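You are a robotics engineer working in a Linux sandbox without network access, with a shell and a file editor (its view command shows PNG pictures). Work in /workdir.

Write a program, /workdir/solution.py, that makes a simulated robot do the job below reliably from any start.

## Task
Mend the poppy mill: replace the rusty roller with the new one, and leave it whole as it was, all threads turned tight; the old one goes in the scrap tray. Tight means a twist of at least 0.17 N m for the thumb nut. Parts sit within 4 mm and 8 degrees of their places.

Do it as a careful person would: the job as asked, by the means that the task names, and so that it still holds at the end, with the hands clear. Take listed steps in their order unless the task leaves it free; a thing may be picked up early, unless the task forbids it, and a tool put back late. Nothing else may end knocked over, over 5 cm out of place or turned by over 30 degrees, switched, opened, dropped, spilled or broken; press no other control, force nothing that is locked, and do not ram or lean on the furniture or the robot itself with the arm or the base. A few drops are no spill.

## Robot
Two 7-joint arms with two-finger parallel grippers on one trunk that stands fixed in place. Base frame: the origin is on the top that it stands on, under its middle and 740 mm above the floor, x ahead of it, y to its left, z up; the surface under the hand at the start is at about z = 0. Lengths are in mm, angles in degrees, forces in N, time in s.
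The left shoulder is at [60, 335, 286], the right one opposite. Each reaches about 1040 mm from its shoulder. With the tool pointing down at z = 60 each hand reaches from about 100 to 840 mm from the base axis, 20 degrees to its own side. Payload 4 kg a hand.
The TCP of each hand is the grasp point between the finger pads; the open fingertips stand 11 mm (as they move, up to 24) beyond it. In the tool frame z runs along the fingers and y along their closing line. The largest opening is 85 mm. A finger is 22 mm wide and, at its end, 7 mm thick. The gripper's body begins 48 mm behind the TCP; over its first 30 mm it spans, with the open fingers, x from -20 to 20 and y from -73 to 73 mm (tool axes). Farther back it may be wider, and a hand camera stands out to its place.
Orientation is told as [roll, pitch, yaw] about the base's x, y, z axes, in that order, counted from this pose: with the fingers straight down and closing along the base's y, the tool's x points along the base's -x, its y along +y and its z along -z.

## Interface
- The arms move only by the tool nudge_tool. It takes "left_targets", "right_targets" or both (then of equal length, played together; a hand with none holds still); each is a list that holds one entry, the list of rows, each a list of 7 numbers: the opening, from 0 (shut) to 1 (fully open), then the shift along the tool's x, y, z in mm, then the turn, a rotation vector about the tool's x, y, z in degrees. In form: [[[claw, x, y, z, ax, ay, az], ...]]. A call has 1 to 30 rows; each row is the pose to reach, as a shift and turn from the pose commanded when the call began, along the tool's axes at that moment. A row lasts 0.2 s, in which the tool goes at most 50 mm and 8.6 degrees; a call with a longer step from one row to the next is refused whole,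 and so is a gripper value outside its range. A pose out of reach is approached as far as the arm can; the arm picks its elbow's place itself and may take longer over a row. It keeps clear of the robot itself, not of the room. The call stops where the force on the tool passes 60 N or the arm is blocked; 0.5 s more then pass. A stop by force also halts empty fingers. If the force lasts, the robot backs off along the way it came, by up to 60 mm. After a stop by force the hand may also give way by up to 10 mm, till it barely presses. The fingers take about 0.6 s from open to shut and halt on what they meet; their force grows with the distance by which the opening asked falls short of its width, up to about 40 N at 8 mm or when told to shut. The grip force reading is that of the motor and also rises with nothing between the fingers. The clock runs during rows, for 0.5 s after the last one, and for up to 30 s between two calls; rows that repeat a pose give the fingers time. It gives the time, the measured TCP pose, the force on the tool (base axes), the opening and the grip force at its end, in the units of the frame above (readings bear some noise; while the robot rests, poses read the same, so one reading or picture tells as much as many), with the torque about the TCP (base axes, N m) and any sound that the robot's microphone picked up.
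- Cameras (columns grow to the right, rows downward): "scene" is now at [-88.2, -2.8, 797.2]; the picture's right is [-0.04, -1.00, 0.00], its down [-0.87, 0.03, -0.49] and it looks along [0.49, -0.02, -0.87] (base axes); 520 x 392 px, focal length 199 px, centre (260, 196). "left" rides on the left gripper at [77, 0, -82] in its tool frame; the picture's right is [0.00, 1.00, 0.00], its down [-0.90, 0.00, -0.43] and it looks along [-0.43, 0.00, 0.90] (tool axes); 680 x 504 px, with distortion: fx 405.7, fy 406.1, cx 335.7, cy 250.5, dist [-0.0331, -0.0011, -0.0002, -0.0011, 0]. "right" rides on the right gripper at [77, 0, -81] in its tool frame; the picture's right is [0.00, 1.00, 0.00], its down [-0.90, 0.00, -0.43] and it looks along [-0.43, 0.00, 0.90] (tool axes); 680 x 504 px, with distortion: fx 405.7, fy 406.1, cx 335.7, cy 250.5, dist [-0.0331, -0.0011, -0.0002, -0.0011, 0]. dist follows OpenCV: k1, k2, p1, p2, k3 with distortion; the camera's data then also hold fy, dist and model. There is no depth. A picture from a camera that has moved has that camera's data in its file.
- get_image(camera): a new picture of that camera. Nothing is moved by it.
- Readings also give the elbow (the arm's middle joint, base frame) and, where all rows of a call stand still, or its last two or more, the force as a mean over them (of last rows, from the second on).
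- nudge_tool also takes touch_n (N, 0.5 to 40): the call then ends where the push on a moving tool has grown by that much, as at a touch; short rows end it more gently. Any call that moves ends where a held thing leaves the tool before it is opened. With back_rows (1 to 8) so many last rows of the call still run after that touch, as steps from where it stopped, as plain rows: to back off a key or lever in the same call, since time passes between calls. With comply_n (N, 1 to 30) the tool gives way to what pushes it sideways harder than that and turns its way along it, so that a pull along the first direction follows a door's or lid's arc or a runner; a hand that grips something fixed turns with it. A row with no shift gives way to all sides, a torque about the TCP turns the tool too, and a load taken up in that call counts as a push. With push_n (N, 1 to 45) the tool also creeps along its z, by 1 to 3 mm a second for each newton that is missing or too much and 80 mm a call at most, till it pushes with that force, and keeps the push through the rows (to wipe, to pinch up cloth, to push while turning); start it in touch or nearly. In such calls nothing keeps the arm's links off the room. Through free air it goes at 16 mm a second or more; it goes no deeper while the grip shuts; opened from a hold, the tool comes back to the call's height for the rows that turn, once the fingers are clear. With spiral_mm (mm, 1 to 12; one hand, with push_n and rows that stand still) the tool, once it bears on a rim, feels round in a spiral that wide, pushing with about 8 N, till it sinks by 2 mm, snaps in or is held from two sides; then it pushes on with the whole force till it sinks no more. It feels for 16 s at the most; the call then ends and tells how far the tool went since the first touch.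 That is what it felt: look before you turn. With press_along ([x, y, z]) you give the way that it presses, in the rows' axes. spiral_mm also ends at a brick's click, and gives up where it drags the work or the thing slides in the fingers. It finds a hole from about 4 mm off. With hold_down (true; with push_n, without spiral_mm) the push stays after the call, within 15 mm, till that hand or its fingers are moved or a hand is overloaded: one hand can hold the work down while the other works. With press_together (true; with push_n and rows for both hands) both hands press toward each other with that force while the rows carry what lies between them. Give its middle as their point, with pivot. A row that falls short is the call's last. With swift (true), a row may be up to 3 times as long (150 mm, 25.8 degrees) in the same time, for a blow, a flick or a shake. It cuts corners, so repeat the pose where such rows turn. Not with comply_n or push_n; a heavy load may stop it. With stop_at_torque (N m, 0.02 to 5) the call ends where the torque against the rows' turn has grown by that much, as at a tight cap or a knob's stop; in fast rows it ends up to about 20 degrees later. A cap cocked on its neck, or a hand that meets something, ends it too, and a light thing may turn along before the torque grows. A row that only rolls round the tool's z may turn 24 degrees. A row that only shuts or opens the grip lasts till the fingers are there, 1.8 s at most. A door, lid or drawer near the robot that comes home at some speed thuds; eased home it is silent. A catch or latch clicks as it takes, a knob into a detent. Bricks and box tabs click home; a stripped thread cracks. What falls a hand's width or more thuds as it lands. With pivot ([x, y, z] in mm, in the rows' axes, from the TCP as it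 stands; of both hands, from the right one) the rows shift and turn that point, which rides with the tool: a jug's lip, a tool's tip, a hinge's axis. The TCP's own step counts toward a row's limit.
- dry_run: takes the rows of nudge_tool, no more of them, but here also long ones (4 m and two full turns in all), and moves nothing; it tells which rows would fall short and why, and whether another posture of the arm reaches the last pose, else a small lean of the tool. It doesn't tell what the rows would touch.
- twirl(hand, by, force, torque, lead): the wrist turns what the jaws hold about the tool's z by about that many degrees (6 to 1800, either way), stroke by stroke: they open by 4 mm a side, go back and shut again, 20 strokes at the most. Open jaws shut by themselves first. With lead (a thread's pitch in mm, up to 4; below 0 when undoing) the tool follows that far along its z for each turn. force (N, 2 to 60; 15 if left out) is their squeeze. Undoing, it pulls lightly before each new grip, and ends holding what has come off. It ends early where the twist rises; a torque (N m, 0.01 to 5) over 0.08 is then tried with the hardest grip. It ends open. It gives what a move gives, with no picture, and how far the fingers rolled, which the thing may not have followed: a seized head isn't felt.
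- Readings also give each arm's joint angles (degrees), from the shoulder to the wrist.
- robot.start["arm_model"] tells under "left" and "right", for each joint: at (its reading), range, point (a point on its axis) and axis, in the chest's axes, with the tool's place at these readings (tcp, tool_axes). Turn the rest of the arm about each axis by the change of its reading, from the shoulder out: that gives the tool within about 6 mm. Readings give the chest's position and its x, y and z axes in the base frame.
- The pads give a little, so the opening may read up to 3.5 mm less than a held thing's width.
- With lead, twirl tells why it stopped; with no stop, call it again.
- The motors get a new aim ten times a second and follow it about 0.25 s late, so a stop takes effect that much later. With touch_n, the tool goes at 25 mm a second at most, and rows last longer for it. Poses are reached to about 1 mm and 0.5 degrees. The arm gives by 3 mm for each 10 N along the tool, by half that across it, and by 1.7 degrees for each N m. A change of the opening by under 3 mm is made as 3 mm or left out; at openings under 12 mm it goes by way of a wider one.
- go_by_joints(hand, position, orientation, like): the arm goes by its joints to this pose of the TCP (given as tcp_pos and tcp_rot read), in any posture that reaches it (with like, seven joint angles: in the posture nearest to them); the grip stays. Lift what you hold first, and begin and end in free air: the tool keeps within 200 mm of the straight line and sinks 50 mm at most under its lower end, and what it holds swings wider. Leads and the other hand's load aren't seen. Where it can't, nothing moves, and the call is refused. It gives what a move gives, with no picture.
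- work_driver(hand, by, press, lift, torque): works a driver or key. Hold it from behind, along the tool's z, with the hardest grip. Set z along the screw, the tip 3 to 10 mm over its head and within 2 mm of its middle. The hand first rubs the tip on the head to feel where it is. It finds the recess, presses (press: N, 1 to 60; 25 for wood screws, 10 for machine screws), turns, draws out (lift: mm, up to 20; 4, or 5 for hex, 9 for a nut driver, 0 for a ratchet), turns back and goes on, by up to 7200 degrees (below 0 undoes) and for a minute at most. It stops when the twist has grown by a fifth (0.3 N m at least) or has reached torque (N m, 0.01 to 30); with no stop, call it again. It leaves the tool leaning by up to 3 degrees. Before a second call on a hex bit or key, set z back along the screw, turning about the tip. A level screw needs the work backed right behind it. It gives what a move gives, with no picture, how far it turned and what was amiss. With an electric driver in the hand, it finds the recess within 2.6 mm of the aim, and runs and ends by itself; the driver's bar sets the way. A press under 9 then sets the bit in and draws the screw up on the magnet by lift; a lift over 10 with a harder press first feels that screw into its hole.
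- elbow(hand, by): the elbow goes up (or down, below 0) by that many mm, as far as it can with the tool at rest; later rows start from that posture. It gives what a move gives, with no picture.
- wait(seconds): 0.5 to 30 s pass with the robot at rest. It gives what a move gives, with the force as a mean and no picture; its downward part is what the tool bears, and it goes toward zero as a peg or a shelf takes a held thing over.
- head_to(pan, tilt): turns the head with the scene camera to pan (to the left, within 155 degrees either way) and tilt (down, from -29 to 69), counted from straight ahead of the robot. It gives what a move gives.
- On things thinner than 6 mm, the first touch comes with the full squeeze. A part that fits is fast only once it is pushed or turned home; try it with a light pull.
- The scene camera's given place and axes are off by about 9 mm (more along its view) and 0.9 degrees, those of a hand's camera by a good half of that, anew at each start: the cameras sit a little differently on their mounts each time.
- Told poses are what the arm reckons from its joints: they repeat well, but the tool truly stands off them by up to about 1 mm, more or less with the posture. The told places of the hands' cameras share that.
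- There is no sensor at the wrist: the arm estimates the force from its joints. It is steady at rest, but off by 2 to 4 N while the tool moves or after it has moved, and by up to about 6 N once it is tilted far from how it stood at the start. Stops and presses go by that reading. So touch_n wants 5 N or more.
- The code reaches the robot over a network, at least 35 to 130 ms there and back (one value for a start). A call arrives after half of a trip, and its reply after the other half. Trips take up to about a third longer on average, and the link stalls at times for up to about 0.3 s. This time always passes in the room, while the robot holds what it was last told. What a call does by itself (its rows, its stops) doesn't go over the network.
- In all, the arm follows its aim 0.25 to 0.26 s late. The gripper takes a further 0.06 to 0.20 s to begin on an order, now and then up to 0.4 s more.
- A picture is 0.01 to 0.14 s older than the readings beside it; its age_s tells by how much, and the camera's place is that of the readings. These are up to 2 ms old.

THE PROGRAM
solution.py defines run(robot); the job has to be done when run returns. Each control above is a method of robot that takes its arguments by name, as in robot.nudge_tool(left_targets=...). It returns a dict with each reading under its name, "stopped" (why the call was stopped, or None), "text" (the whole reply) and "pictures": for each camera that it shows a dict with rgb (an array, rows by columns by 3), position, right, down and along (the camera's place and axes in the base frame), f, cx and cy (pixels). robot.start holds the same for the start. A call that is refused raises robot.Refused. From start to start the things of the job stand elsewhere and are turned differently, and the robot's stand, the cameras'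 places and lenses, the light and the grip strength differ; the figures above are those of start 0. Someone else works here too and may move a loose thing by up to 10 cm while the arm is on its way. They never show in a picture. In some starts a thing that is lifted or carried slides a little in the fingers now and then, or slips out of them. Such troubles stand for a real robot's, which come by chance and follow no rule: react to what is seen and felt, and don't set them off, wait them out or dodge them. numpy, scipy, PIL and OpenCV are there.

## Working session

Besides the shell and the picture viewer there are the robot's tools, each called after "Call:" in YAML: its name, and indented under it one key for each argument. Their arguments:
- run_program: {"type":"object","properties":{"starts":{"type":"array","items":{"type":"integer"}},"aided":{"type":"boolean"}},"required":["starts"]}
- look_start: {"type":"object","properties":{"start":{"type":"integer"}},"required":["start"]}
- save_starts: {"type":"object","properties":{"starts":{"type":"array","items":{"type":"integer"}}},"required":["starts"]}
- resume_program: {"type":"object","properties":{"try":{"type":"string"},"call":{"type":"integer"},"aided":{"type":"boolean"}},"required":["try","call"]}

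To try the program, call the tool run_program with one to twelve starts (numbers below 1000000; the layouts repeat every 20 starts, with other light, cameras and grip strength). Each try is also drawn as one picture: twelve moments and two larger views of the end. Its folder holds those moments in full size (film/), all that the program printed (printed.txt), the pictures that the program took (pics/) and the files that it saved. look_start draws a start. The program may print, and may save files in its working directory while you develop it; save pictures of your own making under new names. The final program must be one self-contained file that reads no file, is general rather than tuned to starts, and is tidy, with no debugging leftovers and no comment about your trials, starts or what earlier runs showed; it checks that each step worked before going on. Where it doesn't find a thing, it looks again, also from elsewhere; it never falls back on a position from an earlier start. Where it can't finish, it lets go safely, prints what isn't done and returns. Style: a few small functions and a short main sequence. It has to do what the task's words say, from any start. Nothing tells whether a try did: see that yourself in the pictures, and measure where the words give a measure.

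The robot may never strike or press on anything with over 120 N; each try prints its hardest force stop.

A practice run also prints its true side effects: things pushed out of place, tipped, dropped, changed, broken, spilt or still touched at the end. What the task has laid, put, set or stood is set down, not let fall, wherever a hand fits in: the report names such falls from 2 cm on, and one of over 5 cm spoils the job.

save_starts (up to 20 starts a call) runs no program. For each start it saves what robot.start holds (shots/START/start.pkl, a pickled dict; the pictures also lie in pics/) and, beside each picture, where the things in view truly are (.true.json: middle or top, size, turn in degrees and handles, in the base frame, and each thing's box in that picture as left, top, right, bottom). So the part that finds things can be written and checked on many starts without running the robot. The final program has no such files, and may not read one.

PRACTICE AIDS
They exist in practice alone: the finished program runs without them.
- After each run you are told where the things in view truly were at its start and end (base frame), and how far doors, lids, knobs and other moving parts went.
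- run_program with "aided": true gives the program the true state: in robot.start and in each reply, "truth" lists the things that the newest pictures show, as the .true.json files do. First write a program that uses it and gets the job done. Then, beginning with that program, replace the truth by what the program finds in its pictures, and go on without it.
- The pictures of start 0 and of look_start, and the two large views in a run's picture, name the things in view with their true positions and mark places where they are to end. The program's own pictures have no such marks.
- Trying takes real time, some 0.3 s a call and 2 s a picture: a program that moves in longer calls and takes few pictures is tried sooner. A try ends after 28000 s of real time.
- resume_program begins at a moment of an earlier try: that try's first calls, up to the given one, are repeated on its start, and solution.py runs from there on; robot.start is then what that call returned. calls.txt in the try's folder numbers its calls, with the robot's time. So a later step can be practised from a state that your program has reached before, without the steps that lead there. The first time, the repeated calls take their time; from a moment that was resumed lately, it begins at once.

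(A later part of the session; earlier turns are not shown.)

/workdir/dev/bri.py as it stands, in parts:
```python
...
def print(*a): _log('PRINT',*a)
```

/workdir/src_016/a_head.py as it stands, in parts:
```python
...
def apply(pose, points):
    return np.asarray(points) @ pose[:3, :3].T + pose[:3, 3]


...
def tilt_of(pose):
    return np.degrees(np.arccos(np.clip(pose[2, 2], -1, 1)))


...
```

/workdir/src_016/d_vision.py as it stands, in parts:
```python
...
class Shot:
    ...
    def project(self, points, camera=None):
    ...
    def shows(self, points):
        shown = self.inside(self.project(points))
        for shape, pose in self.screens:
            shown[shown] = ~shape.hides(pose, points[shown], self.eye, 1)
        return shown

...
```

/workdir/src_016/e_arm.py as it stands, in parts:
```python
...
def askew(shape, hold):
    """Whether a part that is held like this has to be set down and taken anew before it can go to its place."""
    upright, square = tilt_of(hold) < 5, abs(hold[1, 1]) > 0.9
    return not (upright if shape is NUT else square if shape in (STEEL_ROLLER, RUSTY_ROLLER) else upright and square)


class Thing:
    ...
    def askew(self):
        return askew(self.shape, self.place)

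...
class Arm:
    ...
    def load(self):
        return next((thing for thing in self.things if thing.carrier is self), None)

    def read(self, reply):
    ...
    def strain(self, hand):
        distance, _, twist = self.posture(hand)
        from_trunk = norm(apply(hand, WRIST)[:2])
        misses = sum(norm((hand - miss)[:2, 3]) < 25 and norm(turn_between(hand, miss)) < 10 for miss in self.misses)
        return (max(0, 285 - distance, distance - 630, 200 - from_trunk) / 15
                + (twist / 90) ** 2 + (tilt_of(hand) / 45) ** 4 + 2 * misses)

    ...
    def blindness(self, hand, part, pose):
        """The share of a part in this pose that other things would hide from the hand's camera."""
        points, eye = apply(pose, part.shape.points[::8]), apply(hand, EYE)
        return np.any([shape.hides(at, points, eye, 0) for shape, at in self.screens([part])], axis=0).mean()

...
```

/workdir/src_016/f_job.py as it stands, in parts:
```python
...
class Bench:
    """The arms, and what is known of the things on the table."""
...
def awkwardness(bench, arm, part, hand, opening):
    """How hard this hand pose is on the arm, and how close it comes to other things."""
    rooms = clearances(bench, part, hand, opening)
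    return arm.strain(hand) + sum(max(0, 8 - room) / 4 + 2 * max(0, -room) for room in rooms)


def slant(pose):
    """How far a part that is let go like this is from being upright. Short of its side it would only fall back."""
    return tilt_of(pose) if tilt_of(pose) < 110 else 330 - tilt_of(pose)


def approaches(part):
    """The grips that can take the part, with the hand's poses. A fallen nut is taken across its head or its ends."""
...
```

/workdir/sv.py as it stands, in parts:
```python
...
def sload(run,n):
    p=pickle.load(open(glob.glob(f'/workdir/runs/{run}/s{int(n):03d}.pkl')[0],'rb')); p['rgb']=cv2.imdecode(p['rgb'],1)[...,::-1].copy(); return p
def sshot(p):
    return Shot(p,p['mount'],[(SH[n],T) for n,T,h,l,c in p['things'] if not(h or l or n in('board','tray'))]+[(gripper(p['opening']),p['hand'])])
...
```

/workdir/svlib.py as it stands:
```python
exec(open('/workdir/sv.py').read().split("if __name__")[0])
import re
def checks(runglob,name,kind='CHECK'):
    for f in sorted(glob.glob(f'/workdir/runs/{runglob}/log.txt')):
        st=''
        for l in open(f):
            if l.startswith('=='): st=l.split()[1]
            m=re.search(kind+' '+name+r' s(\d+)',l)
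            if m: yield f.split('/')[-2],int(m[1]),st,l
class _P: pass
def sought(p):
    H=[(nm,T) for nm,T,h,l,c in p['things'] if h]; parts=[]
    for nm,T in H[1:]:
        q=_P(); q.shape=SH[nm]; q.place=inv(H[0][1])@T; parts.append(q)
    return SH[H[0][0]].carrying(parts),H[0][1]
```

Call:
run_program:
  starts: [500,501,502,503,504,505,506,507,508,509,510,511]
  aided: true

```text
start 500: the program ran to its end; ended at 775 s after 325 calls; force stops 0; side effects: none; picture: runs/016_start500/film.png
truly, at the start (base frame, mm): poppy mill stand middle [306.0, 30.0, 66.0], turned -111.0 degrees; crank roller middle [315.0, 3.0, 64.0], turned -111.0 degrees; roller middle [374.0, 235.0, 31.0], turned -101.0 degrees; bearing bridge middle [306.0, 30.0, 94.0], turned -111.0 degrees; poppy hopper middle [306.0, 30.0, 141.0], turned -111.0 degrees; thumb nut middle [321.0, 69.0, 114.0], turned -111.0 degrees; thumb nut middle [292.0, -8.0, 114.0], turned -111.0 degrees; rusty roller middle [290.0, 37.0, 76.0], turned -111.0 degrees; scrap tray top [303.0, -277.0, 18.0], turned -90.0 degrees; poppy mill leaflet middle [585.0, -50.0, 133.0], turned -90.0 degrees; poppy mill board middle [301.0, -12.0, 17.0], turned -90.0 degrees; scrap tray middle [303.0, -277.0, 25.0], turned -90.0 degrees
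truly, at the end (base frame, mm): poppy mill stand middle [308.0, 29.0, 66.0], turned -110.0 degrees; crank roller middle [317.0, 2.0, 64.0], turned -110.0 degrees; roller middle [371.0, 235.0, 31.0], turned -101.0 degrees; bearing bridge middle [191.0, -115.0, 26.0], turned -60.0 degrees; poppy hopper middle [414.0, -260.0, 58.0], turned -90.0 degrees; thumb nut middle [414.0, -119.0, 23.0], turned -105.0 degrees; thumb nut middle [306.0, -139.0, 23.0], turned -107.0 degrees; rusty roller middle [290.0, 36.0, 76.0], turned -110.0 degrees; scrap tray top [303.0, -277.0, 18.0], turned -90.0 degrees; poppy mill board middle [301.0, -12.0, 17.0], turned -90.0 degrees; scrap tray middle [303.0, -277.0, 25.0], turned -90.0 degrees; poppy mill leaflet middle [585.0, -50.0, 133.0], turned -90.0 degrees

start 501: the simulator could not run this start; take another

start 502: the simulator could not run this start; take another

start 503: the program ran to its end; ended at 795 s after 316 calls; force stops 0; side effects: none; picture: runs/016_start503/film.png
truly, at the start (base frame, mm): poppy mill stand middle [335.0, -67.0, 66.0], turned -69.0 degrees; crank roller middle [360.0, -81.0, 64.0], turned -69.0 degrees; roller middle [394.0, 252.0, 31.0], turned -107.0 degrees; bearing bridge middle [335.0, -67.0, 94.0], turned -69.0 degrees; poppy hopper middle [335.0, -67.0, 141.0], turned -69.0 degrees; thumb nut middle [321.0, -28.0, 114.0], turned -69.0 degrees; thumb nut middle [350.0, -105.0, 114.0], turned -69.0 degrees; rusty roller middle [319.0, -73.0, 76.0], turned -69.0 degrees; scrap tray top [330.0, -279.0, 18.0], turned -91.0 degrees; scrap tray middle [330.0, -279.0, 25.0], turned -91.0 degrees; poppy mill leaflet middle [635.0, 0.0, 133.0],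 turned -90.0 degrees; poppy mill board middle [334.0, -14.0, 17.0], turned -91.0 degrees
truly, at the end (base frame, mm): poppy mill stand middle [335.0, -67.0, 66.0], turned -69.0 degrees; crank roller middle [359.0, -81.0, 64.0], turned -69.0 degrees; roller middle [391.0, 253.0, 31.0], turned -107.0 degrees; bearing bridge middle [458.0, 102.0, 64.0], turned 148.0 degrees; poppy hopper middle [258.0, 121.0, 58.0], turned -91.0 degrees; thumb nut middle [430.0, -212.0, 23.0], turned -61.0 degrees; thumb nut middle [430.0, -282.0, 23.0], turned -81.0 degrees; rusty roller middle [318.0, -73.0, 76.0], turned -69.0 degrees; scrap tray top [330.0, -279.0, 18.0], turned -91.0 degrees; poppy mill leaflet middle [635.0, 0.0, 133.0], turned -90.0 degrees; poppy mill board middle [334.0, -14.0, 17.0], turned -91.0 degrees; scrap tray middle [330.0, -279.0, 25.0], turned -91.0 degrees

start 504: the program ran to its end; ended at 747 s after 356 calls; force stops 0; side effects: none; picture: runs/016_start504/film.png
truly, at the start (base frame, mm): poppy mill stand middle [375.0, -76.0, 66.0], turned -100.0 degrees; crank roller middle [389.0, -101.0, 64.0], turned -100.0 degrees; roller middle [365.0, 290.0, 31.0], turned -138.0 degrees; bearing bridge middle [375.0, -76.0, 94.0], turned -100.0 degrees; poppy hopper middle [375.0, -76.0, 141.0], turned -100.0 degrees; thumb nut middle [383.0, -36.0, 114.0], turned -100.0 degrees; thumb nut middle [368.0, -116.0, 114.0], turned -100.0 degrees; rusty roller middle [358.0, -73.0, 76.0], turned -100.0 degrees; scrap tray top [354.0, -296.0, 18.0], turned -90.0 degrees; scrap tray middle [354.0, -296.0, 25.0], turned -90.0 degrees; poppy mill board middle [354.0, -31.0, 17.0], turned -90.0 degrees; poppy mill leaflet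 middle [635.0, 0.0, 133.0], turned -90.0 degrees
truly, at the end (base frame, mm): poppy mill stand middle [376.0, -76.0, 66.0], turned -100.0 degrees; crank roller middle [391.0, -103.0, 64.0], turned -100.0 degrees; roller middle [367.0, 288.0, 31.0], turned -138.0 degrees; bearing bridge middle [277.0, 142.0, 26.0], turned -90.0 degrees; poppy hopper middle [465.0, -299.0, 58.0], turned -90.0 degrees; thumb nut middle [405.0, 81.0, 23.0], turned -61.0 degrees; thumb nut middle [247.0, 23.0, 23.0], turned -51.0 degrees; rusty roller middle [537.0, -83.0, 17.0], turned 91.0 degrees; scrap tray top [354.0, -297.0, 18.0], turned -90.0 degrees; poppy mill board middle [354.0, -32.0, 17.0], turned -90.0 degrees; poppy mill leaflet middle [648.0, 2.0, 133.0], turned -88.0 degrees

start 505: the program ran to its end; ended at 304 s after 137 calls; force stops 0; side effects: none; picture: runs/016_start505/film.png
truly, at the start (base frame, mm): poppy mill stand middle [378.0, 24.0, 66.0], turned -84.0 degrees; crank roller middle [398.0, 3.0, 64.0], turned -84.0 degrees; roller middle [256.0, 202.0, 31.0], turned 77.0 degrees; bearing bridge middle [378.0, 24.0, 94.0], turned -84.0 degrees; poppy hopper middle [378.0, 24.0, 141.0], turned -84.0 degrees; thumb nut middle [374.0, 64.0, 114.0], turned -84.0 degrees; thumb nut middle [382.0, -17.0, 114.0], turned -84.0 degrees; rusty roller middle [360.0, 22.0, 76.0], turned -84.0 degrees; scrap tray top [301.0, -226.0, 18.0], turned -91.0 degrees; scrap tray middle [301.0, -226.0, 25.0], turned -91.0 degrees; poppy mill leaflet middle [585.0, 50.0, 133.0], turned -90.0 degrees; poppy mill board middle [304.0, 39.0, 17.0], turned -91.0 degrees
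truly, at the end (base frame, mm): poppy mill stand middle [378.0, 24.0, 66.0], turned -84.0 degrees; crank roller middle [398.0, 3.0, 64.0], turned -84.0 degrees; roller middle [259.0, 201.0, 31.0], turned 77.0 degrees; bearing bridge middle [378.0, 24.0, 94.0], turned -84.0 degrees; poppy hopper middle [172.0, -39.0, 38.0], turned 107.0 degrees; thumb nut middle [374.0, 64.0, 114.0], turned -84.0 degrees; thumb nut middle [382.0, -17.0, 114.0], turned -84.0 degrees; rusty roller middle [361.0, 22.0, 76.0], turned -84.0 degrees; scrap tray top [301.0, -226.0, 18.0], turned -91.0 degrees; scrap tray middle [301.0, -226.0, 25.0], turned -91.0 degrees

start 506: the simulator could not run this start; take another

start 507: the program ran to its end; ended at 696 s after 273 calls; force stops 0; side effects: none; picture: runs/016_start507/film.png
truly, at the start (base frame, mm): poppy mill stand middle [266.0, 10.0, 66.0], turned -106.0 degrees; crank roller middle [277.0, -17.0, 64.0], turned -106.0 degrees; roller middle [414.0, 249.0, 31.0], turned -54.0 degrees; bearing bridge middle [266.0, 10.0, 94.0], turned -106.0 degrees; poppy hopper middle [266.0, 10.0, 141.0], turned -106.0 degrees; thumb nut middle [277.0, 49.0, 114.0], turned -106.0 degrees; rusty roller middle [249.0, 14.0, 76.0], turned -106.0 degrees; scrap tray top [337.0, -296.0, 18.0], turned -89.0 degrees; scrap tray middle [337.0, -296.0, 25.0], turned -89.0 degrees; poppy mill board middle [334.0, -31.0, 17.0], turned -89.0 degrees; poppy mill leaflet middle [633.0, 8.0, 133.0], turned -90.0 degrees
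truly, at the end (base frame, mm): poppy mill stand middle [266.0, 9.0, 66.0], turned -106.0 degrees; crank roller middle [277.0, -17.0, 64.0], turned -106.0 degrees; roller middle [412.0, 248.0, 31.0], turned -54.0 degrees; bearing bridge middle [458.0, 46.0, 64.0], turned -151.0 degrees; poppy hopper middle [418.0, -119.0, 58.0], turned -90.0 degrees; thumb nut middle [437.0, -369.0, 23.0], turned -139.0 degrees; thumb nut middle [438.0, -299.0, 23.0], turned -136.0 degrees; rusty roller middle [250.0, 14.0, 76.0], turned -106.0 degrees; scrap tray top [337.0, -296.0, 18.0], turned -89.0 degrees; poppy mill leaflet middle [633.0, 8.0, 133.0], turned -90.0 degrees; poppy mill board middle [334.0, -31.0, 17.0], turned -89.0 degrees; scrap tray middle [337.0, -296.0, 25.0], turned -89.0 degrees

start 508: the program ran to its end; ended at 718 s after 293 calls; force stops 0; side effects: none; picture: runs/016_start508/film.png
truly, at the start (base frame, mm): poppy mill stand middle [346.0, -15.0, 66.0], turned -106.0 degrees; crank roller middle [357.0, -41.0, 64.0], turned -106.0 degrees; roller middle [382.0, 283.0, 31.0], turned 73.0 degrees; bearing bridge middle [346.0, -15.0, 94.0], turned -106.0 degrees; poppy hopper middle [346.0, -15.0, 141.0], turned -106.0 degrees; thumb nut middle [357.0, 25.0, 114.0], turned -106.0 degrees; thumb nut middle [335.0, -54.0, 114.0], turned -106.0 degrees; rusty roller middle [329.0, -10.0, 76.0], turned -106.0 degrees; scrap tray top [314.0, -261.0, 18.0], turned -92.0 degrees; scrap tray middle [314.0, -261.0, 25.0], turned -92.0 degrees; poppy mill board middle [325.0, 4.0, 17.0], turned -92.0 degrees; poppy mill leaflet middle [624.0, -54.0, 133.0], turned -89.0 degrees
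truly, at the end (base frame, mm): poppy mill stand middle [346.0, -15.0, 66.0], turned -105.0 degrees; crank roller middle [357.0, -42.0, 64.0], turned -105.0 degrees; roller middle [384.0, 282.0, 31.0], turned 73.0 degrees; bearing bridge middle [205.0, -136.0, 64.0], turned 118.0 degrees; poppy hopper middle [425.0, -248.0, 58.0], turned -93.0 degrees; thumb nut middle [385.0, 145.0, 23.0], turned -77.0 degrees; thumb nut middle [223.0, 74.0, 23.0], turned -75.0 degrees; rusty roller middle [328.0, -11.0, 76.0], turned -105.0 degrees; scrap tray top [314.0, -260.0, 18.0], turned -92.0 degrees; poppy mill board middle [325.0, 4.0, 17.0], turned -92.0 degrees; poppy mill leaflet middle [624.0, -54.0, 133.0], turned -89.0 degrees; scrap tray middle [314.0, -260.0, 25.0], turned -92.0 degrees

start 509: the simulator could not run this start; take another

start 510: the simulator could not run this start; take another

start 511: the program ran to its end; ended at 831 s after 368 calls; force stops 0; side effects: none; picture: runs/016_start511/film.png
truly, at the start (base frame, mm): poppy mill stand middle [302.0, -93.0, 66.0], turned -50.0 degrees; crank roller middle [330.0, -99.0, 64.0], turned -50.0 degrees; roller middle [331.0, 310.0, 31.0], turned -3.0 degrees; bearing bridge middle [302.0, -93.0, 94.0], turned -50.0 degrees; poppy hopper middle [302.0, -93.0, 141.0], turned -50.0 degrees; thumb nut middle [276.0, -62.0, 114.0], turned -50.0 degrees; thumb nut middle [328.0, -125.0, 114.0], turned -50.0 degrees; rusty roller middle [289.0, -105.0, 76.0], turned -50.0 degrees; scrap tray top [301.0, -283.0, 18.0], turned -90.0 degrees; scrap tray middle [301.0, -283.0, 25.0], turned -90.0 degrees; poppy mill leaflet middle [586.0, -65.0, 133.0], turned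 -91.0 degrees; poppy mill board middle [300.0, -18.0, 17.0], turned -90.0 degrees
truly, at the end (base frame, mm): poppy mill stand middle [303.0, -95.0, 66.0], turned -51.0 degrees; crank roller middle [331.0, -102.0, 64.0], turned -51.0 degrees; roller middle [331.0, 308.0, 31.0], turned -3.0 degrees; bearing bridge middle [384.0, 147.0, 26.0], turned -68.0 degrees; poppy hopper middle [412.0, -265.0, 58.0], turned -90.0 degrees; thumb nut middle [193.0, 24.0, 23.0], turned -11.0 degrees; thumb nut middle [480.0, 98.0, 9.0], turned -43.0 degrees; rusty roller middle [486.0, 61.0, 18.0], turned 84.0 degrees; scrap tray top [303.0, -291.0, 18.0], turned -87.0 degrees; scrap tray middle [303.0, -291.0, 25.0], turned -87.0 degrees
```

```bash
cd /workdir; ls runs | grep 016; ls runs/016_start501 | head -3; python3 ev.py 016 | sed 's/F bridge/F/g; s/!bridge /!/g'; free -m; nproc
```

```text
016_start500
016_start501
016_start502
016_start503
016_start504
016_start505
016_start506
016_start507
016_start508
016_start509
016_start510
016_start511
log.txt
pics
printed.txt
500 DROP; F s33(440,15,38)e2 179/180; F s37(194,-119,68)e66 105/180; !fell short; F s40(195,-184,38)e1 180/180; F s45(194,-118,64)e2 89/90; F s48(194,-119,37)e21 30/0; PRINT real time budget; END rt2854 cpu275
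501 DROP; F rusty roller s38(252,-225,31)e1 0/143; DROP
502 DROP; F s33(399,33,38)e0 180/180; F s38(475,40,38)e1 180/180
503 !hopper not come up; F hopper s21(334,-66,97)e1 0/0; DROP; F s39(480,-41,38)e1 180/180; F s44(486,76,38)e1 179/180; F s50(447,108,64)e1 90/90; PRINT real time budget; END rt2828 cpu281
504 DROP; F rusty roller s38(304,-54,40)e1 18/137; DROP; F rusty roller s43(292,-66,32)e2 5/127; DROP; F rusty roller s64(388,-49,159)e208 10/1; PRINT real time budget; END rt2778 cpu238
505 !hopper in the way; F tray s19(301,-228,14)e2 0/0; F mill s20(378,21,14)e3 0/0; !hopper in the way; F tray s21(301,-228,14)e2 0/0; F mill s22(378,21,14)e3 0/0; !hopper slipped; F hopper s25(214,-27,32)e1 81/82; !hopper fell short; !hopper fell short; !hopper fell short; !hopper fell short; !hopper fell short; !hopper fell short; !hopper fell short; !hopper fell short; !hopper fell short; PRINT Stopped: too many mishaps with the hopper. Not done: park the hopper, park the thumb; END rt567 cpu64
506 DROP; F rusty roller s38(336,-68,64)e2 47/50; !roller slipped; F rusty roller s43(347,-61,63)e1 45/52; DROP; F rusty roller s48(386,-152,31)e1 0/168; DROP; F rusty roller s53(411,-82,31)e1 0/26; DROP; F rusty roller s58(438,-125,31)e1 0/3; !roller met something; F rusty roller s62(408,-109,31)e1 0/117; DROP
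507 DROP; F s33(386,65,45)e0 163/164; F s45(447,41,64)e1 90/90; PRINT real time budget; END rt2881 cpu320
508 DROP; F s33(215,29,38)e1 179/180; F s41(210,-146,38)e1 180/180; F s47(210,-148,64)e1 90/90; PRINT real time budget; END rt2828 cpu289
509 DROP; F rusty roller s38(480,-49,31)e2 0/10; DROP; F rusty roller s64(306,-136,190)e328 2/153; PRINT real time budget; END rt2882 cpu249
510 DROP
511 DROP; F rusty roller s38(356,-66,64)e1 46/49; DROP; F rusty roller s43(263,-188,35)e1 15/111; DROP; F rusty roller s48(426,-48,31)e1 0/26; DROP; F rusty roller s60(357,-59,191)e247 2/63; PRINT real time budget; END rt2882 cpu220
               total        used        free      shared  buff/cache   available
Mem:            3984         374        3421          13         425        3610
Swap:              0           0           0
2
```

```bash
cd /workdir; python3 lv.py 016/505 '== pick hopper' 0 75 0 | cut -c1-210; dmesg 2>/dev/null | tail -3; for r in 501 502 506 509 510; do tail -1 runs/016_start$r/log.txt | cut -c1-100; cat runs/016_start$r/printed.txt | tail -2; ls -l --time-style=full-iso runs/016_start$r/log.txt | cut -c30-70; done
```

```text
== pick hopper rt238
#49 r go_by > 377.2 23.8 270.7 y-84 o85.2 F 0 0 -1 J 58 24 16 83 -7 74 54
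#50 r c1.0 z41 > 378.0 23.0 230.4 y-84 o85.2 F 0 0 -1 
   CHECK mill s16 90 at 377.7 23.5 14 -83.8 0 0 moved 0 0.2 0 0 ERR 0.5 -0.3 -0.3
   CHECK hopper s17 98 at 377.7 23.6 97 -83.9 0 0 moved -0.1 0 0 0 ERR 0.4 -0.3 -0.3
#53 r c1.0 z20 > 377.1 23.9 210.1 y-84 o85.2 F 0 1 0 
#54 r c1.0 z0 > 378.4 23.7 210.0 y-84 o85.2 F 0 1 0 
#55 r c1.0 z-0 > 377.1 23.7 210.1 y-84 o85.2 F 0 2 1 
#56 r c1.0 z30t > 378.1 23.6 180.0 y-84 o85.2 F 0 0 1 
   CHECK hopper s18 97 at 377.8 23.6 97 -84 0 0 moved 0 0.1 0 -0.1 ERR 0.4 -0.3 -0.3
#58 r c0.0 z0 > 378.1 22.7 179.7 y-84 o57.6 F 0 1 1 
#59 r c0.0 z-28t > 378.0 23.1 208.0 y-84 o58.0 F 0 1 -2 
== park hopper rt269
#60 r c0.0 z-60 > 377.8 23.2 267.3 y-84 o58.0 F 1 1 -1 
#61 r go_by > 213.9 -48.2 268.5 y-91 o58.0 F 1 1 -2 J 60 5 -0 109 -0 66 28
#62 r c0.0 z144 > 215.0 -49.3 124.7 y-91 o58.0 F 1 1 0 
#63 r c0.0 z-0 > 214.2 -47.8 125.1 y-91 o58.0 F 0 0 -1 
#64 r c0.0 z35t > 214.5 -48.0 112.8 y-91 o58.0 F 1 1 0 TOUCH
#65 r c0.0 z-12 > 213.8 -48.3 125.3 y-91 o58.0 F 0 0 -2 
#66 r c0.0 z35t > 213.2 -48.8 112.7 y-91 o58.0 F -1 1 1 TOUCH
#67 r c0.0 z-30 > 214.0 -48.5 143.0 y-91 o58.0 F 0 2 -2 
PRINT On the way to park the hopper: something is in the way
#68 r c0.0 z-137 > 213.7 -48.9 280.0 y-91 o58.0 F 1 1 -1 
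#69 r go_by > 279.5 -105.9 279.6 y-156 o58.0 F -1 1 -1 J 41 3 -5 109 1 68 -22
   FIND tray s19 1:91/1 at 300.6 -228.2 14 89.5 0 0 moved -0.7 0 0 -0.2 ERR 1.2 1.9 0 tilt0/0
#71 r go_by > 307.2 126.1 279.8 y-131 o58.0 F 1 -1 -2 J 74 31 21 72 -11 80 -4
   FIND mill s20 1:78/1 at 378.2 21.2 14 -84.1 0 0 moved 2.3 0.2 0 -0.2 ERR 2 2 -0.3 tilt0/0
== park hopper rt319
#73 r go_by > 213.9 -48.6 267.8 y-91 o58.0 F 1 1 -2 J 60 4 -1 110 0 66 28
#74 r c0.0 z143 > 214.0 -48.1 125.0 y-91 o58.0 F 2 1 -1 
#75 r c0.0 z35t > 214.1 -48.0 113.0 y-91 o58.0 F 1 0 2 TOUCH
#76 r c0.0 z-12 > 214.4 -49.0 125.0 y-91 o58.0 F 1 2 -2 
#77 r c0.0 z-0 > 213.8 -47.6 124.9 y-90 o58.0 F 0 0 -2 
#78 r c0.0 z-0 > 213.8 -48.3 125.0 y-91 o58.0 F 2 0 -2 
#79 r c0.0 z35t > 214.0 -48.6 113.0 y-91 o58.0 F 0 0 0 TOUCH
#80 r c0.0 z-30 > 214.5 -47.9 143.1 y-91 o58.0 F 1 0 -2 
PRINT On the way to park the hopper: something is in the way
#81 r c0.0 z-137 > 214.3 -48.6 279.8 y-91 o58.0 F 1 0 -1 
#82 r go_by > 279.8 -106.3 280.4 y-156 o58.0 F -1 1 -1 J 39 3 -7 108 0 68 -21
   FIND tray s21 1:92/1 at 300.6 -227.8 14 89.6 0 0 moved 0.4 0 0 0.1 ERR 1.1 1.5 0 tilt0/0
#84 r go_by > 308.3 123.4 279.7 y-132 o58.0 F 1 1 0 J 73 30 21 72 -11 79 -4
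   FIND mill s22 1:77/1 at 378.2 20.7 14 -84.1 0 0 moved 0.5 0 0 -0.1 ERR 2.4 2.4 -0.3 tilt0/0
== park hopper rt376
#86 r go_by > 226.8 -24.9 274.2 y106 o0.0 F 0 1 0 J 64 8 4 105 -2 68 -133 heard: thud stopped (right hand): the held thing left the tool; the commanded pose is now the measured one
PRINT On the way to park the hopper: it slipped out of the fingers
#87 r c1.0 z0 > 226.7 -24.5 273.8 y106 o84.8 F 0 2 -1 
#88 r c1.0 z-6 > 226.4 -24.7 280.3 y106 o84.8 F 0 0 -2 
#89 r go_by > 239.8 1.4 280.2 y-118 o84.8 F 1 0 0 J 57 11 -5 99 1 70 -1
#91 r go_by > 107.4 17.7 209.9 y-110 o84.8 F 2 0 0 J 79 13 -3 112 1 56 -14
#92 r c1.0 z27 > 107.7 16.6 183.0 y-111 o84.8 F 0 0 0 
#94 r c1.0 z-27 > 108.5 17.2 210.2 y-111 o84.8 F -1 1 -2 
#95 r go_by > 257.6 -39.7 209.7 y-111 o84.8 F 0 2 -1 J 55 12 -1 112 0 56 13
#96 r c1.0 z27 > 256.7 -39.6 183.5 y-110 o84.8 F 1 0 0 
   FIND hopper s25 1:85/82 12 07 84 r84/81 05 at 213.7 -27 32.4 -73.6 0.1 81.4 moved -0.7 10.3 -159 -179.4 ERR 0.1 0.3 0.9 tilt81/82
== pick hopper rt463
#98 r c1.0 z-26 > 256.8 -39.4 210.2 y-110 o84.8 F 1 1 -1 
#99 r go_by > 86.6 -64.4 210.1 y-74 o84.8 F 0 1 0 J 67 2 -18 124 1 53 21
#100 r c1.0 z0 > 87.5 -63.2 209.7 y49,-0,-74 o84.8 F 2 1 -2 right hand out of reach, approached as far as the arm can: row 8 (row 8: the arm would meet the robot's body; 
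#101 r c1.0 z78 > 87.6 -63.3 209.6 y49,-0,-74 o84.8 F 2 1 -2 right hand out of reach, approached as far as the arm can: row 1 (row 1: the arm would meet the robot's body; 
PRINT On the way to park the hopper: the right arm fell short
== pick hopper rt476
#102 r c1.0 z-0 > 87.9 -63.8 210.7 y-74 o84.8 F 2 0 -1 
#103 r go_by > 87.7 -64.1 209.6 y-74 o84.8 F 2 0 -1 J 78 2 -6 124 0 53 22
#104 r c1.0 z-0 > 87.2 -64.1 210.4 y49,0,-74 o84.8 F 3 1 -2 right hand out of reach, approached as far as the arm can: row 8 (row 8: the arm would meet the robot's body; 
#105 r c1.0 z80 > 87.3 -64.2 210.2 y49,0,-74 o84.8 F 3 1 -2 right hand out of reach, approached as far as the arm can: row 1 (row 1: the arm would meet the robot's body; 
PRINT On the way to park the hopper: the right arm fell short
== pick hopper rt485
#106 r c1.0 z-0 > 87.7 -63.9 210.6 y-74 o84.8 F 1 0 0 
#107 r go_by > 87.6 -64.1 210.4 y-74 o84.8 F 1 0 0 J 84 2 0 125 0 54 22
#108 r c1.0 z0 > 87.9 -64.4 210.3 y49,0,-74 o84.8 F 2 0 -2 right hand out of reach, approached as far as the arm can: row 8 (row 8: the arm would meet the robot's body; 
#109 r c1.0 z78 > 87.9 -64.5 210.2 y49,-0,-74 o84.8 F 2 0 -2 right hand out of reach, approached as far as the arm can: row 1 (row 1: the arm would meet the robot's body; 
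PRINT On the way to park the hopper: the right arm fell short
== pick hopper rt495
#110 r c1.0 z-0 > 87.3 -63.7 209.4 y-74 o84.8 F 1 1 0 
#111 r go_by > 87.3 -64.0 209.3 y-74 o84.8 F 1 1 0 J 85 2 1 124 0 54 22
#112 r c1.0 z-1 > 88.0 -64.2 210.8 y49,0,-74 o84.8 F 2 0 -1 right hand out of reach, approached as far as the arm can: row 8 (row 8: the arm would meet the robot's body; 
#325 t749 r go_by > 457.0 -125.8 263.9 | 0.0 0.0 -142.2 o 46.3 F -0 -1 -1 J 28 21 2 89 -1 70 11
4 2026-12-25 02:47:19.412937038 +0000 run
#305 t780 r go_by > 380.4 76.2 280.2 | 0.2 0.0 -128.2 o 72.8 F -1 -1 1 J 68 31 28 72 -14 80 11
8 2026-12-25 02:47:19.544530086 +0000 run
#394 t809 r go_by > 239.0 -32.4 279.8 | -0.2 0.0 -120.7 o 46.4 F 0 -0 -1 J 56 8 -3 104 0 69 0
3 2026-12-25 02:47:11.876529762 +0000 run
END rt2882 cpu249
8 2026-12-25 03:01:56.816567088 +0000 run
#248 t714 l go_by > 406.6 246.7 279.9 | 0.0 0.0 165.5 o 85.1 F -2 1 -1 J 14 9 0 102 -0 69 1
9 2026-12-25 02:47:06.208896703 +0000 run
```

```bash
cd /workdir; python3 - <<'E'
exec(open('svlib.py').read())
for n in (18,19,20,21,22):
    p=sload('016_start505',n); T=[t for t in p['truth'] if t['name']=='poppy hopper']
    print(n,[(apply(inv(p['hand']),t['centre']),t.get('tilt')) for t in T])
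# all slides seen so far
import collections
Z={'hopper':('poppy hopper',43.7),'bridge':('bearing bridge',12),'thumb nut':('thumb nut',-3),'new roller':('roller',0),'rusty roller':('rusty roller',0)}
R=collections.defaultdict(list)
for f in sorted(glob.glob('runs/01[1-6]*/s[0-9]*.pkl')):
    try: p=pickle.load(open(f,'rb'))
    except Exception: continue
    for x in p['things']:
        if x[4] in('left','right'):
            T=[t for t in p['truth'] or [] if t['name']==Z[x[0]][0] and 'centre' in t]
            if T:
                e=min((t['centre']-apply(x[1],(0,0,Z[x[0]][1])) for t in T),key=norm)
                if 3<norm(e)<40: R[x[0]].append('%s/%s:%s %s'%(f[5:8],f[14:17],f[-7:-4],(e@p['hand'][:3,:3]).round()))
for k,v in R.items(): print(k,v)
E
```

```text
18 [(array([ -0.54,   0.08, -39.  ]), 0)]
19 [(array([ -0.51,   0.  , -55.6 ]), 0)]
20 [(array([ -0.55,   0.57, -55.8 ]), 0)]
21 [(array([ -0.4 ,  -0.09, -55.4 ]), 0)]
22 [(array([ -0.91,   0.31, -54.7 ]), 0)]
thumb nut ['011/208:054 [ 1.  0. 12.]', '011/208:055 [ 1.  1. 12.]', '011/208:063 [ 2.  0. 12.]', '011/208:067 [ 1. -0. 12.]', '011/208:068 [ 1.  0. 12.]', '011/209:054 [-0. -0. 11.]', '011/209:055 [-0. -1. 11.]', '011/209:063 [-1.  0. 12.]', '011/209:064 [-1.  0. 12.]', '011/209:075 [-1.  0. 11.]', '011/209:076 [-0. -0. 11.]', '011/211:050 [-0.  0. 12.]', '011/211:051 [-0. -0. 12.]', '011/211:059 [-0. -0. 12.]', '011/211:060 [-0. -0. 13.]', '011/211:071 [-0. -0. 11.]', '011/211:072 [-0. -0. 11.]', '011/213:050 [-1.  0. 11.]', '011/213:051 [-1.  0. 11.]', '011/213:059 [-1. -1. 12.]', '011/213:060 [-1. -1. 12.]', '011/216:050 [ 1. -0. 12.]', '011/216:054 [ 1.  0. 12.]', '011/217:053 [-0.  0. 12.]', '011/217:054 [-0. -0. 12.]', '011/217:062 [ 0. -0. 11.]', '011/217:063 [-0. -0. 11.]', '011/217:072 [ 1.  0.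 12.]', '011/217:073 [ 0. -1. 12.]', '011/217:082 [ 0. -1. 11.]', '011/217:083 [-0. -1. 11.]', '011/217:092 [-1. -0. 11.]', '011/217:093 [-0. -1. 12.]', '011/219:055 [-0. -1. 10.]', '011/219:056 [ 1. -1. 10.]', '011/220:050 [ 1. -0. 12.]', '011/220:051 [ 0. -1. 12.]', '011/220:059 [ 1.  0. 12.]', '011/220:063 [ 1.  0. 10.]', '011/220:067 [ 0.  0. 11.]', '011/220:071 [ 0. -0. 11.]', '011/220:075 [ 1.  0. 11.]', '011/220:079 [ 1.  1. 12.]', '011/220:080 [ 1.  1. 12.]', '011/223:050 [ 0.  0. 12.]', '011/223:051 [ 0.  0. 12.]', '011/223:059 [ 0. -0. 12.]', '011/223:060 [-0.  0. 12.]', '011/223:071 [ 1.  0. 12.]', '011/223:072 [-0.  1. 12.]', '011/232:050 [ 1.  1. 11.]', '011/232:051 [ 0.  1. 12.]', '011/232:059 [ 0.  0. 11.]', '011/232:060 [ 0.  0. 11.]', '011/238:050 [-1.  0. 12.]', '011/238:051 [-1. -0. 12.]', '011/238:059 [ 0.  1. 12.]', '011/238:060 [ 0.  1. 12.]', '012/300:049 [ -2.   0. -10.]', '012/300:050 [-2.  0.  3.]', '012/315:026 [  0.   1. -11.]']
hopper ['011/238:070 [ -0.   0. -10.]', '011/238:071 [ -1.   0. -10.]', '011/238:072 [ -0.   0. -11.]', '011/238:073 [ -1.  -0. -10.]', '011/238:074 [ -0.   0. -15.]', '011/238:075 [ -1.  -0. -14.]', '011/238:076 [ -1.  -0. -15.]', '011/238:077 [ -0.  -0. -15.]', '011/238:078 [ -1.  -0. -15.]', '011/238:079 [ -1.   0. -15.]', '011/238:080 [ -1.   0. -15.]', '011/238:081 [ -1.  -0. -15.]', '011/238:082 [ -1.   0. -15.]', '011/238:083 [ -1.   0. -15.]', '011/238:084 [ -1.   0. -21.]', '011/238:085 [ -1.   1. -22.]', '013/323:075 [-0.  1. -6.]', '013/338:075 [-0. -0. -7.]', '014/405:053 [-1. -0. -6.]', '016/505:019 [ -0.   0. -16.]', '016/505:020 [ -0.   1. -17.]', '016/505:021 [ -0.  -0. -16.]', '016/505:022 [ -1.   0. -15.]']
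rusty roller ['013/331:036 [-3.  0.  2.]', '013/333:036 [-1.  0. -3.]']
bridge ['015/436:070 [ 1. -4. -0.]']
```

```bash
cd /workdir; cat > blib.py <<'E'
exec(open('/workdir/svlib.py').read())
for f in sorted(glob.glob('/workdir/src/[ef]_*.py')): exec(open(f).read())
class _R:
    start={h+k:v for h in('left','right') for k,v in (('_tcp_pos',[300,0,300]),('_tcp_rot',[0,0,0]),('_opening',85),('_joint angles',[0]*7))}
def bench_at(run,call):
    global overview
    fs=[f for f in sorted(glob.glob(f'/workdir/runs/{run}/state*.pkl')) if int(f[-8:-4])<=call]; S=pickle.load(open(fs[-1],'rb'))
    overview=lambda r:(S['things'][0][0],S['things'][1][0]); b=Bench(_R())
    N={t.name:t for t in b.things+b.arms}
    for t,(pl,se,tu,lo,ca) in zip(b.things,S['things']): t.place,t.seat,t.turns,t.lost,t.carrier=pl,se,tu,lo,N.get(ca)
    return b
def explain(b,part,n=5):
    for arm in b.arms:
        R=[]
        for grip,hand in approaches(part):
            hold=inv(hand)@part.pose; st=arm.strain(hand); aw=awkwardness(b,arm,part,hand,grip.opening)-st; bl=6*arm.blindness(hand,part,part.pose)**2
            pr=min((tilt_of(l)/45)**4+slant(l@hold)/12 for l in part.shape.leans) if tilt_of(part.pose)>20 else tilt_of(hold)/4
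            R.append((st+aw+bl+pr+4*askew(part.shape,hold),st,aw,bl,pr,askew(part.shape,hold),grip.width,tilt_of(hand),*hand[:3,3]))
        print(arm.name,'total strain coll blind progress askew width tilt pos'); print(np.array(sorted(R)[:n],float).round(1))
E
python3 - <<'E'
exec(open('/workdir/blib.py').read())
b=bench_at('016_start505',98); explain(b,b.hopper)
E
```

```text
left total strain coll blind progress askew width tilt pos
[[ 10.    1.3   0.    0.    4.7   1.   58.    8.6 196.5 -32.1  54.3]
 [ 10.9  10.9   0.    0.    0.    0.   58.   81.4 134.9 -50.2  81.9]
 [ 13.1  13.1   0.    0.    0.    0.   58.   81.4 134.9 -50.2  81.9]
 [ 13.1   6.9   0.    0.    2.2   1.   58.   21.4 195.8 -32.3  60.4]
 [ 13.5   8.5   0.    0.    1.    1.   58.   36.4 194.3 -32.8  63.2]]
right total strain coll blind progress askew width tilt pos
[[ 10.8  10.8   0.    0.    0.    0.   58.   81.4 134.9 -50.2  81.9]
 [ 11.    2.3   0.    0.    4.7   1.   58.    8.6 196.5 -32.1  54.3]
 [ 13.4  13.4   0.    0.    0.    0.   58.   81.4 134.9 -50.2  81.9]
 [ 14.    7.7   0.    0.    2.2   1.   58.   21.4 195.8 -32.3  60.4]
 [ 14.1   9.1   0.    0.    1.    1.   58.   36.4 194.3 -32.8  63.2]]
```

```bash
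cd /workdir; ls runs/016_start505/film | head -20; grep -h "robot's body" runs/01[0-6]*/log.txt | sed 's/.*> //; s/ o .* J/ J/; s/hand out of reach.*(row/(/' | cut -c1-150 | awk '!s[substr($0,1,3)]++' | head -20
```

```text
00_0s.png
01_12s.png
02_33s.png
03_53s.png
04_78s.png
05_98s.png
06_126s.png
07_149s.png
08_178s.png
09_222s.png
10_264s.png
11_304s.png
87.5 -63.2 209.7 | 49.3 -0.2 -73.9 J 117 20 -21 132 49 72 -67 right ( 8: the arm would meet the robot's body; 
88.0 -64.2 210.8 | 49.4 0.2 -73.5 J 122 18 -15 133 49 70 -66 right ( 8: the arm would meet the robot's body; 
```

```bash
cd /workdir; python3 -c "
import cv2,numpy as np
a=[cv2.imread('runs/016_start505/film/'+f) for f in ('10_264s.png','11_304s.png')]; print(a[0].shape); im=np.hstack(a); cv2.imwrite('pics/m.png',cv2.resize(im,None,fx=1300/im.shape[1],fy=1300/im.shape[1]))"
```

```text
(400, 640, 3)
```

View /workdir/pics/m.png

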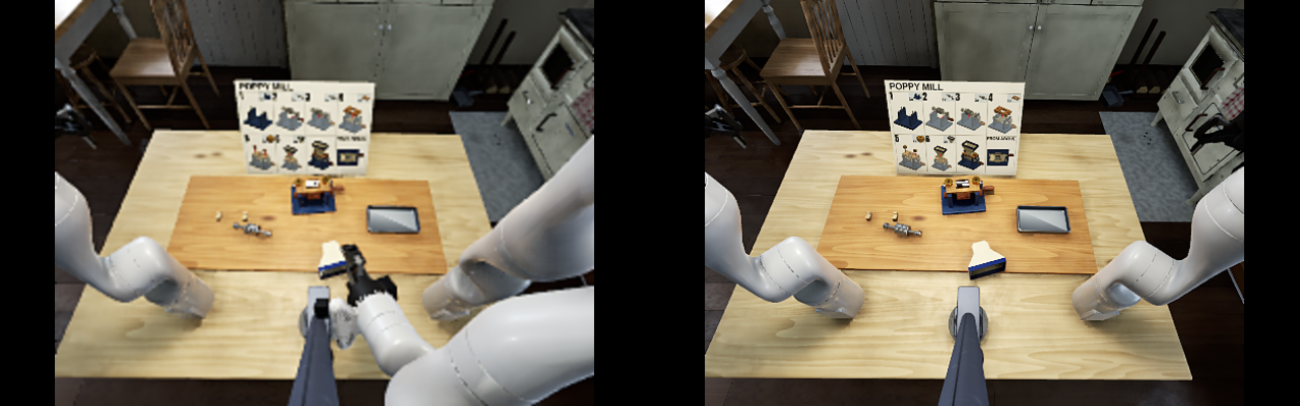

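```bash
cd /workdir; for r in 504 509 511; do grep 'FIND rusty' runs/016_start$r/log.txt | tail -1 | cut -c1-520; done; grep 'FIND bridge' runs/016_start50[078]/log.txt | cut -c15-230; python3 - <<'E'
exec(open('svlib.py').read())
for r,a,b in (('504',46,64),('509',41,64),('511',51,60)):
    o=[]
    for n in range(a,b+1):
        p=sload('016_start'+r,n); T=[t for t in p['truth'] if t['name']=='rusty roller']
        if T: s=sshot(p); c=np.array(T[0]['centre']); o.append('%d:z%.0f%s%s'%(n,p['hand'][2,3],s.project(c).round(),s.shows(c[None])[0]))
    print(r,c,*o)
E
```

```text
   FIND rusty roller s64 1:61/58 1:24/52 09 14 16 r16/58 06 1:48/61 1:29/29 12 03 11 r11/62 06 1:83/10 13 33 39 r39/4 02 1:57/8 1:54/58 04 38 00 r00/2 05 14 r14/58 03 1:36/12 1:25/63 12 24 23 r25/16 05 1:70/7 1:27/2 06 32 39 r39/6 05 1:43/59 1:42/32 13 at 388.3 -48.6 158.8 -169.4 10.5 -0.3 moved 0.0 0.0 0.0 0.0 ERR 28.3 -149.7 142.0 tilt10/1 cpu177.5
   FIND rusty roller s64 1:34/60 1:21/60 07 00 12 r12/61 04 1:60/24 1:24/4 08 31 36 r36/17 08 1:33/47 1:30/13 12 07 12 r18/35 10 15 r15/13 03 1:47/56 1:51/39 02 04 19 r19/54 08 09 r09/37 03 1:26/54 1:21/2 23 1:07/62 1:52/35 07 08 09 r09/35 07 1:35/65 1:22/33 05 13 09 r09/66 04 1:45/63 1:20/30 06 07 10 r10/64 01 1:39/63 1:22/27 06 07 16 r19/64 05 at 306.3 -135.8 189.7 29.2 2.8 -0.6 moved 0.0 0.0 0.0 0.0 ERR -255.4 -111.4 172.7 tilt2/153 cpu191.7
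   FIND rusty roller s60 1:44/64 1:35/6 09 04 12 r16/53 16 19 r19/6 05 1:49/64 1:28/30 10 03 12 r12/64 04 1:58/30 1:51/35 03 47 35 r46/18 10 10 r12/24 03 1:74/11 1:21/33 04 at 357.1 -59.3 191.1 33.8 -2.6 -0.2 moved 0.0 0.0 0.0 -0.0 ERR 22.0 174.7 173.4 tilt2/63 cpu133.5
500/log.txt:   FIND bridge s33 1:81/179 40 82 83 r83/179 20 at 439.9 15.2 38.0 -1.3 0.0 180.0 moved -86.2 18.1 -127.7 160.1 ERR -1.5 -0.2 0.0 tilt179/180 cpu29.2
500/log.txt:   FIND bridge s37 1:83/178 17 at 194.2 -119.4 68.5 90.2 75.0 -180.0 moved 0.0 0.0 -0.0 -0.0 ERR 33.9 -40.9 39.2 tilt105/180 cpu26.1
500/log.txt:   FIND bridge s40 1:85/177 14 77 80 r80/180 10 at 195.4 -183.8 38.0 90.5 0.0 -180.0 moved 12.8 1.0 70.1 -1.1 ERR -0.9 -1.1 0.0 tilt180/180 cpu30.1
500/log.txt:   FIND bridge s45 1:68/83 1:53/15 15 12 38 r79/90 25 24 r24/16 04 at 194.0 -118.4 64.1 70.9 89.8 -79.6 moved 0.1 0.8 0.6 179.8 ERR -1.6 -0.2 0.1 tilt89/90 cpu49.9
500/log.txt:   FIND bridge s48 1:91/0 14 at 194.2 -119.4 37.0 120.2 30.0 0.0 moved 0.0 0.0 0.0 -0.0 ERR -0.7 -0.4 21.4 tilt30/0 cpu94.1
507/log.txt:   FIND bridge s33 1:78/166 1:51/9 27 50 80 r80/164 26 at 386.3 64.7 44.7 148.4 -0.2 -163.9 moved -37.4 76.3 -123.9 -116.2 ERR 0.3 -0.3 0.2 tilt163/164 cpu39.8
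507/log.txt:   FIND bridge s45 1:47/78 1:43/176 33 16 17 r20/77 12 12 r15/170 10 1:45/29 1:53/46 06 18 25 r27/34 21 27 r27/47 23 1:42/94 1:46/17 34 17 27 r27/96 29 28 r28/16 26 1:60/73 1:66/21 39 at 446.7 41.1 64.0 0
508/log.txt:   FIND bridge s33 1:82/179 34 81 81 r81/180 19 at 214.6 29.1 38.0 -12.4 0.0 180.0 moved 108.1 -17.3 -128.5 175.9 ERR -1.2 0.1 0.0 tilt179/180 cpu28.7
508/log.txt:   FIND bridge s41 1:56/56 1:69/16 16 17 24 r24/57 11 21 r25/21 22 1:80/176 44 81 81 r81/179 15 at 210.3 -146.4 38.0 87.1 0.0 180.0 moved -1.1 0.2 0.0 -179.9 ERR -0.7 -0.2 0.0 tilt180/180 cpu73.2
508/log.txt:   FIND bridge s47 1:55/82 1:72/16 00 07 18 r18/81 15 20 r22/21 22 1:59/84 1:58/32 44 at 210.4 -147.5 64.0 0.0 -90.0 -62.8 moved 0.0 0.0 0.0 0.0 ERR 0.6 0.5 -0.0 tilt90/90 cpu145.7
504 [537. -83.  17.] 46:z280[489.  84.]True 47:z188[ 526. -232.]False 48:z189[195. -61.]False 49:z280[378. -39.]False 50:z185[862. 136.]False 51:z185[624. 129.]True 52:z280[581. 235.]True 53:z177[477. 243.]True 54:z177[232. 241.]True 55:z280[281. 130.]True 56:z177[454. 241.]True 57:z177[209. 241.]True 58:z280[ 591. -166.]False 59:z176[ 547. -293.]False 60:z177[ 189. -103.]False 61:z280[508.  52.]True 62:z177[464. 245.]True 63:z177[216. 242.]True 64:z281[686. 235.]False
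509 [ 39. -57.  17.] 41:z280[122. 335.]True 42:z178[156. 544.]False 43:z178[ 13. 540.]False 44:z280[113. 273.]True 45:z177[178. 167.]True 46:z280[118. 400.]False 47:z176[119. 390.]False 48:z177[-65. 387.]False 49:z280[136. 482.]False 50:z240[168. 385.]False 51:z240[ 12. 385.]True 52:z280[214. 368.]False 53:z280[182. 434.]False 54:z240[193. 396.]False 55:z240[ 19. 337.]True 56:z280[128. 442.]False 57:z189[119. 387.]False 58:z190[-31. 433.]False 59:z280[132. 475.]False 60:z191[161. 548.]False 61:z191[ 28. 539.]False 62:z280[610. 455.]False 63:z187[762. 476.]False 64:z187[609. 486.]False
511 [486.  61.  18.] 51:z280[332. -42.]False 52:z185[834.  11.]False 53:z184[568. -10.]False 54:z280[ 254. -166.]False 55:z179[858. -25.]False 56:z180[579. -44.]False 57:z280[133.  50.]True 58:z178[445. 256.]True 59:z177[200. 257.]True 60:z280[522. 139.]True
```

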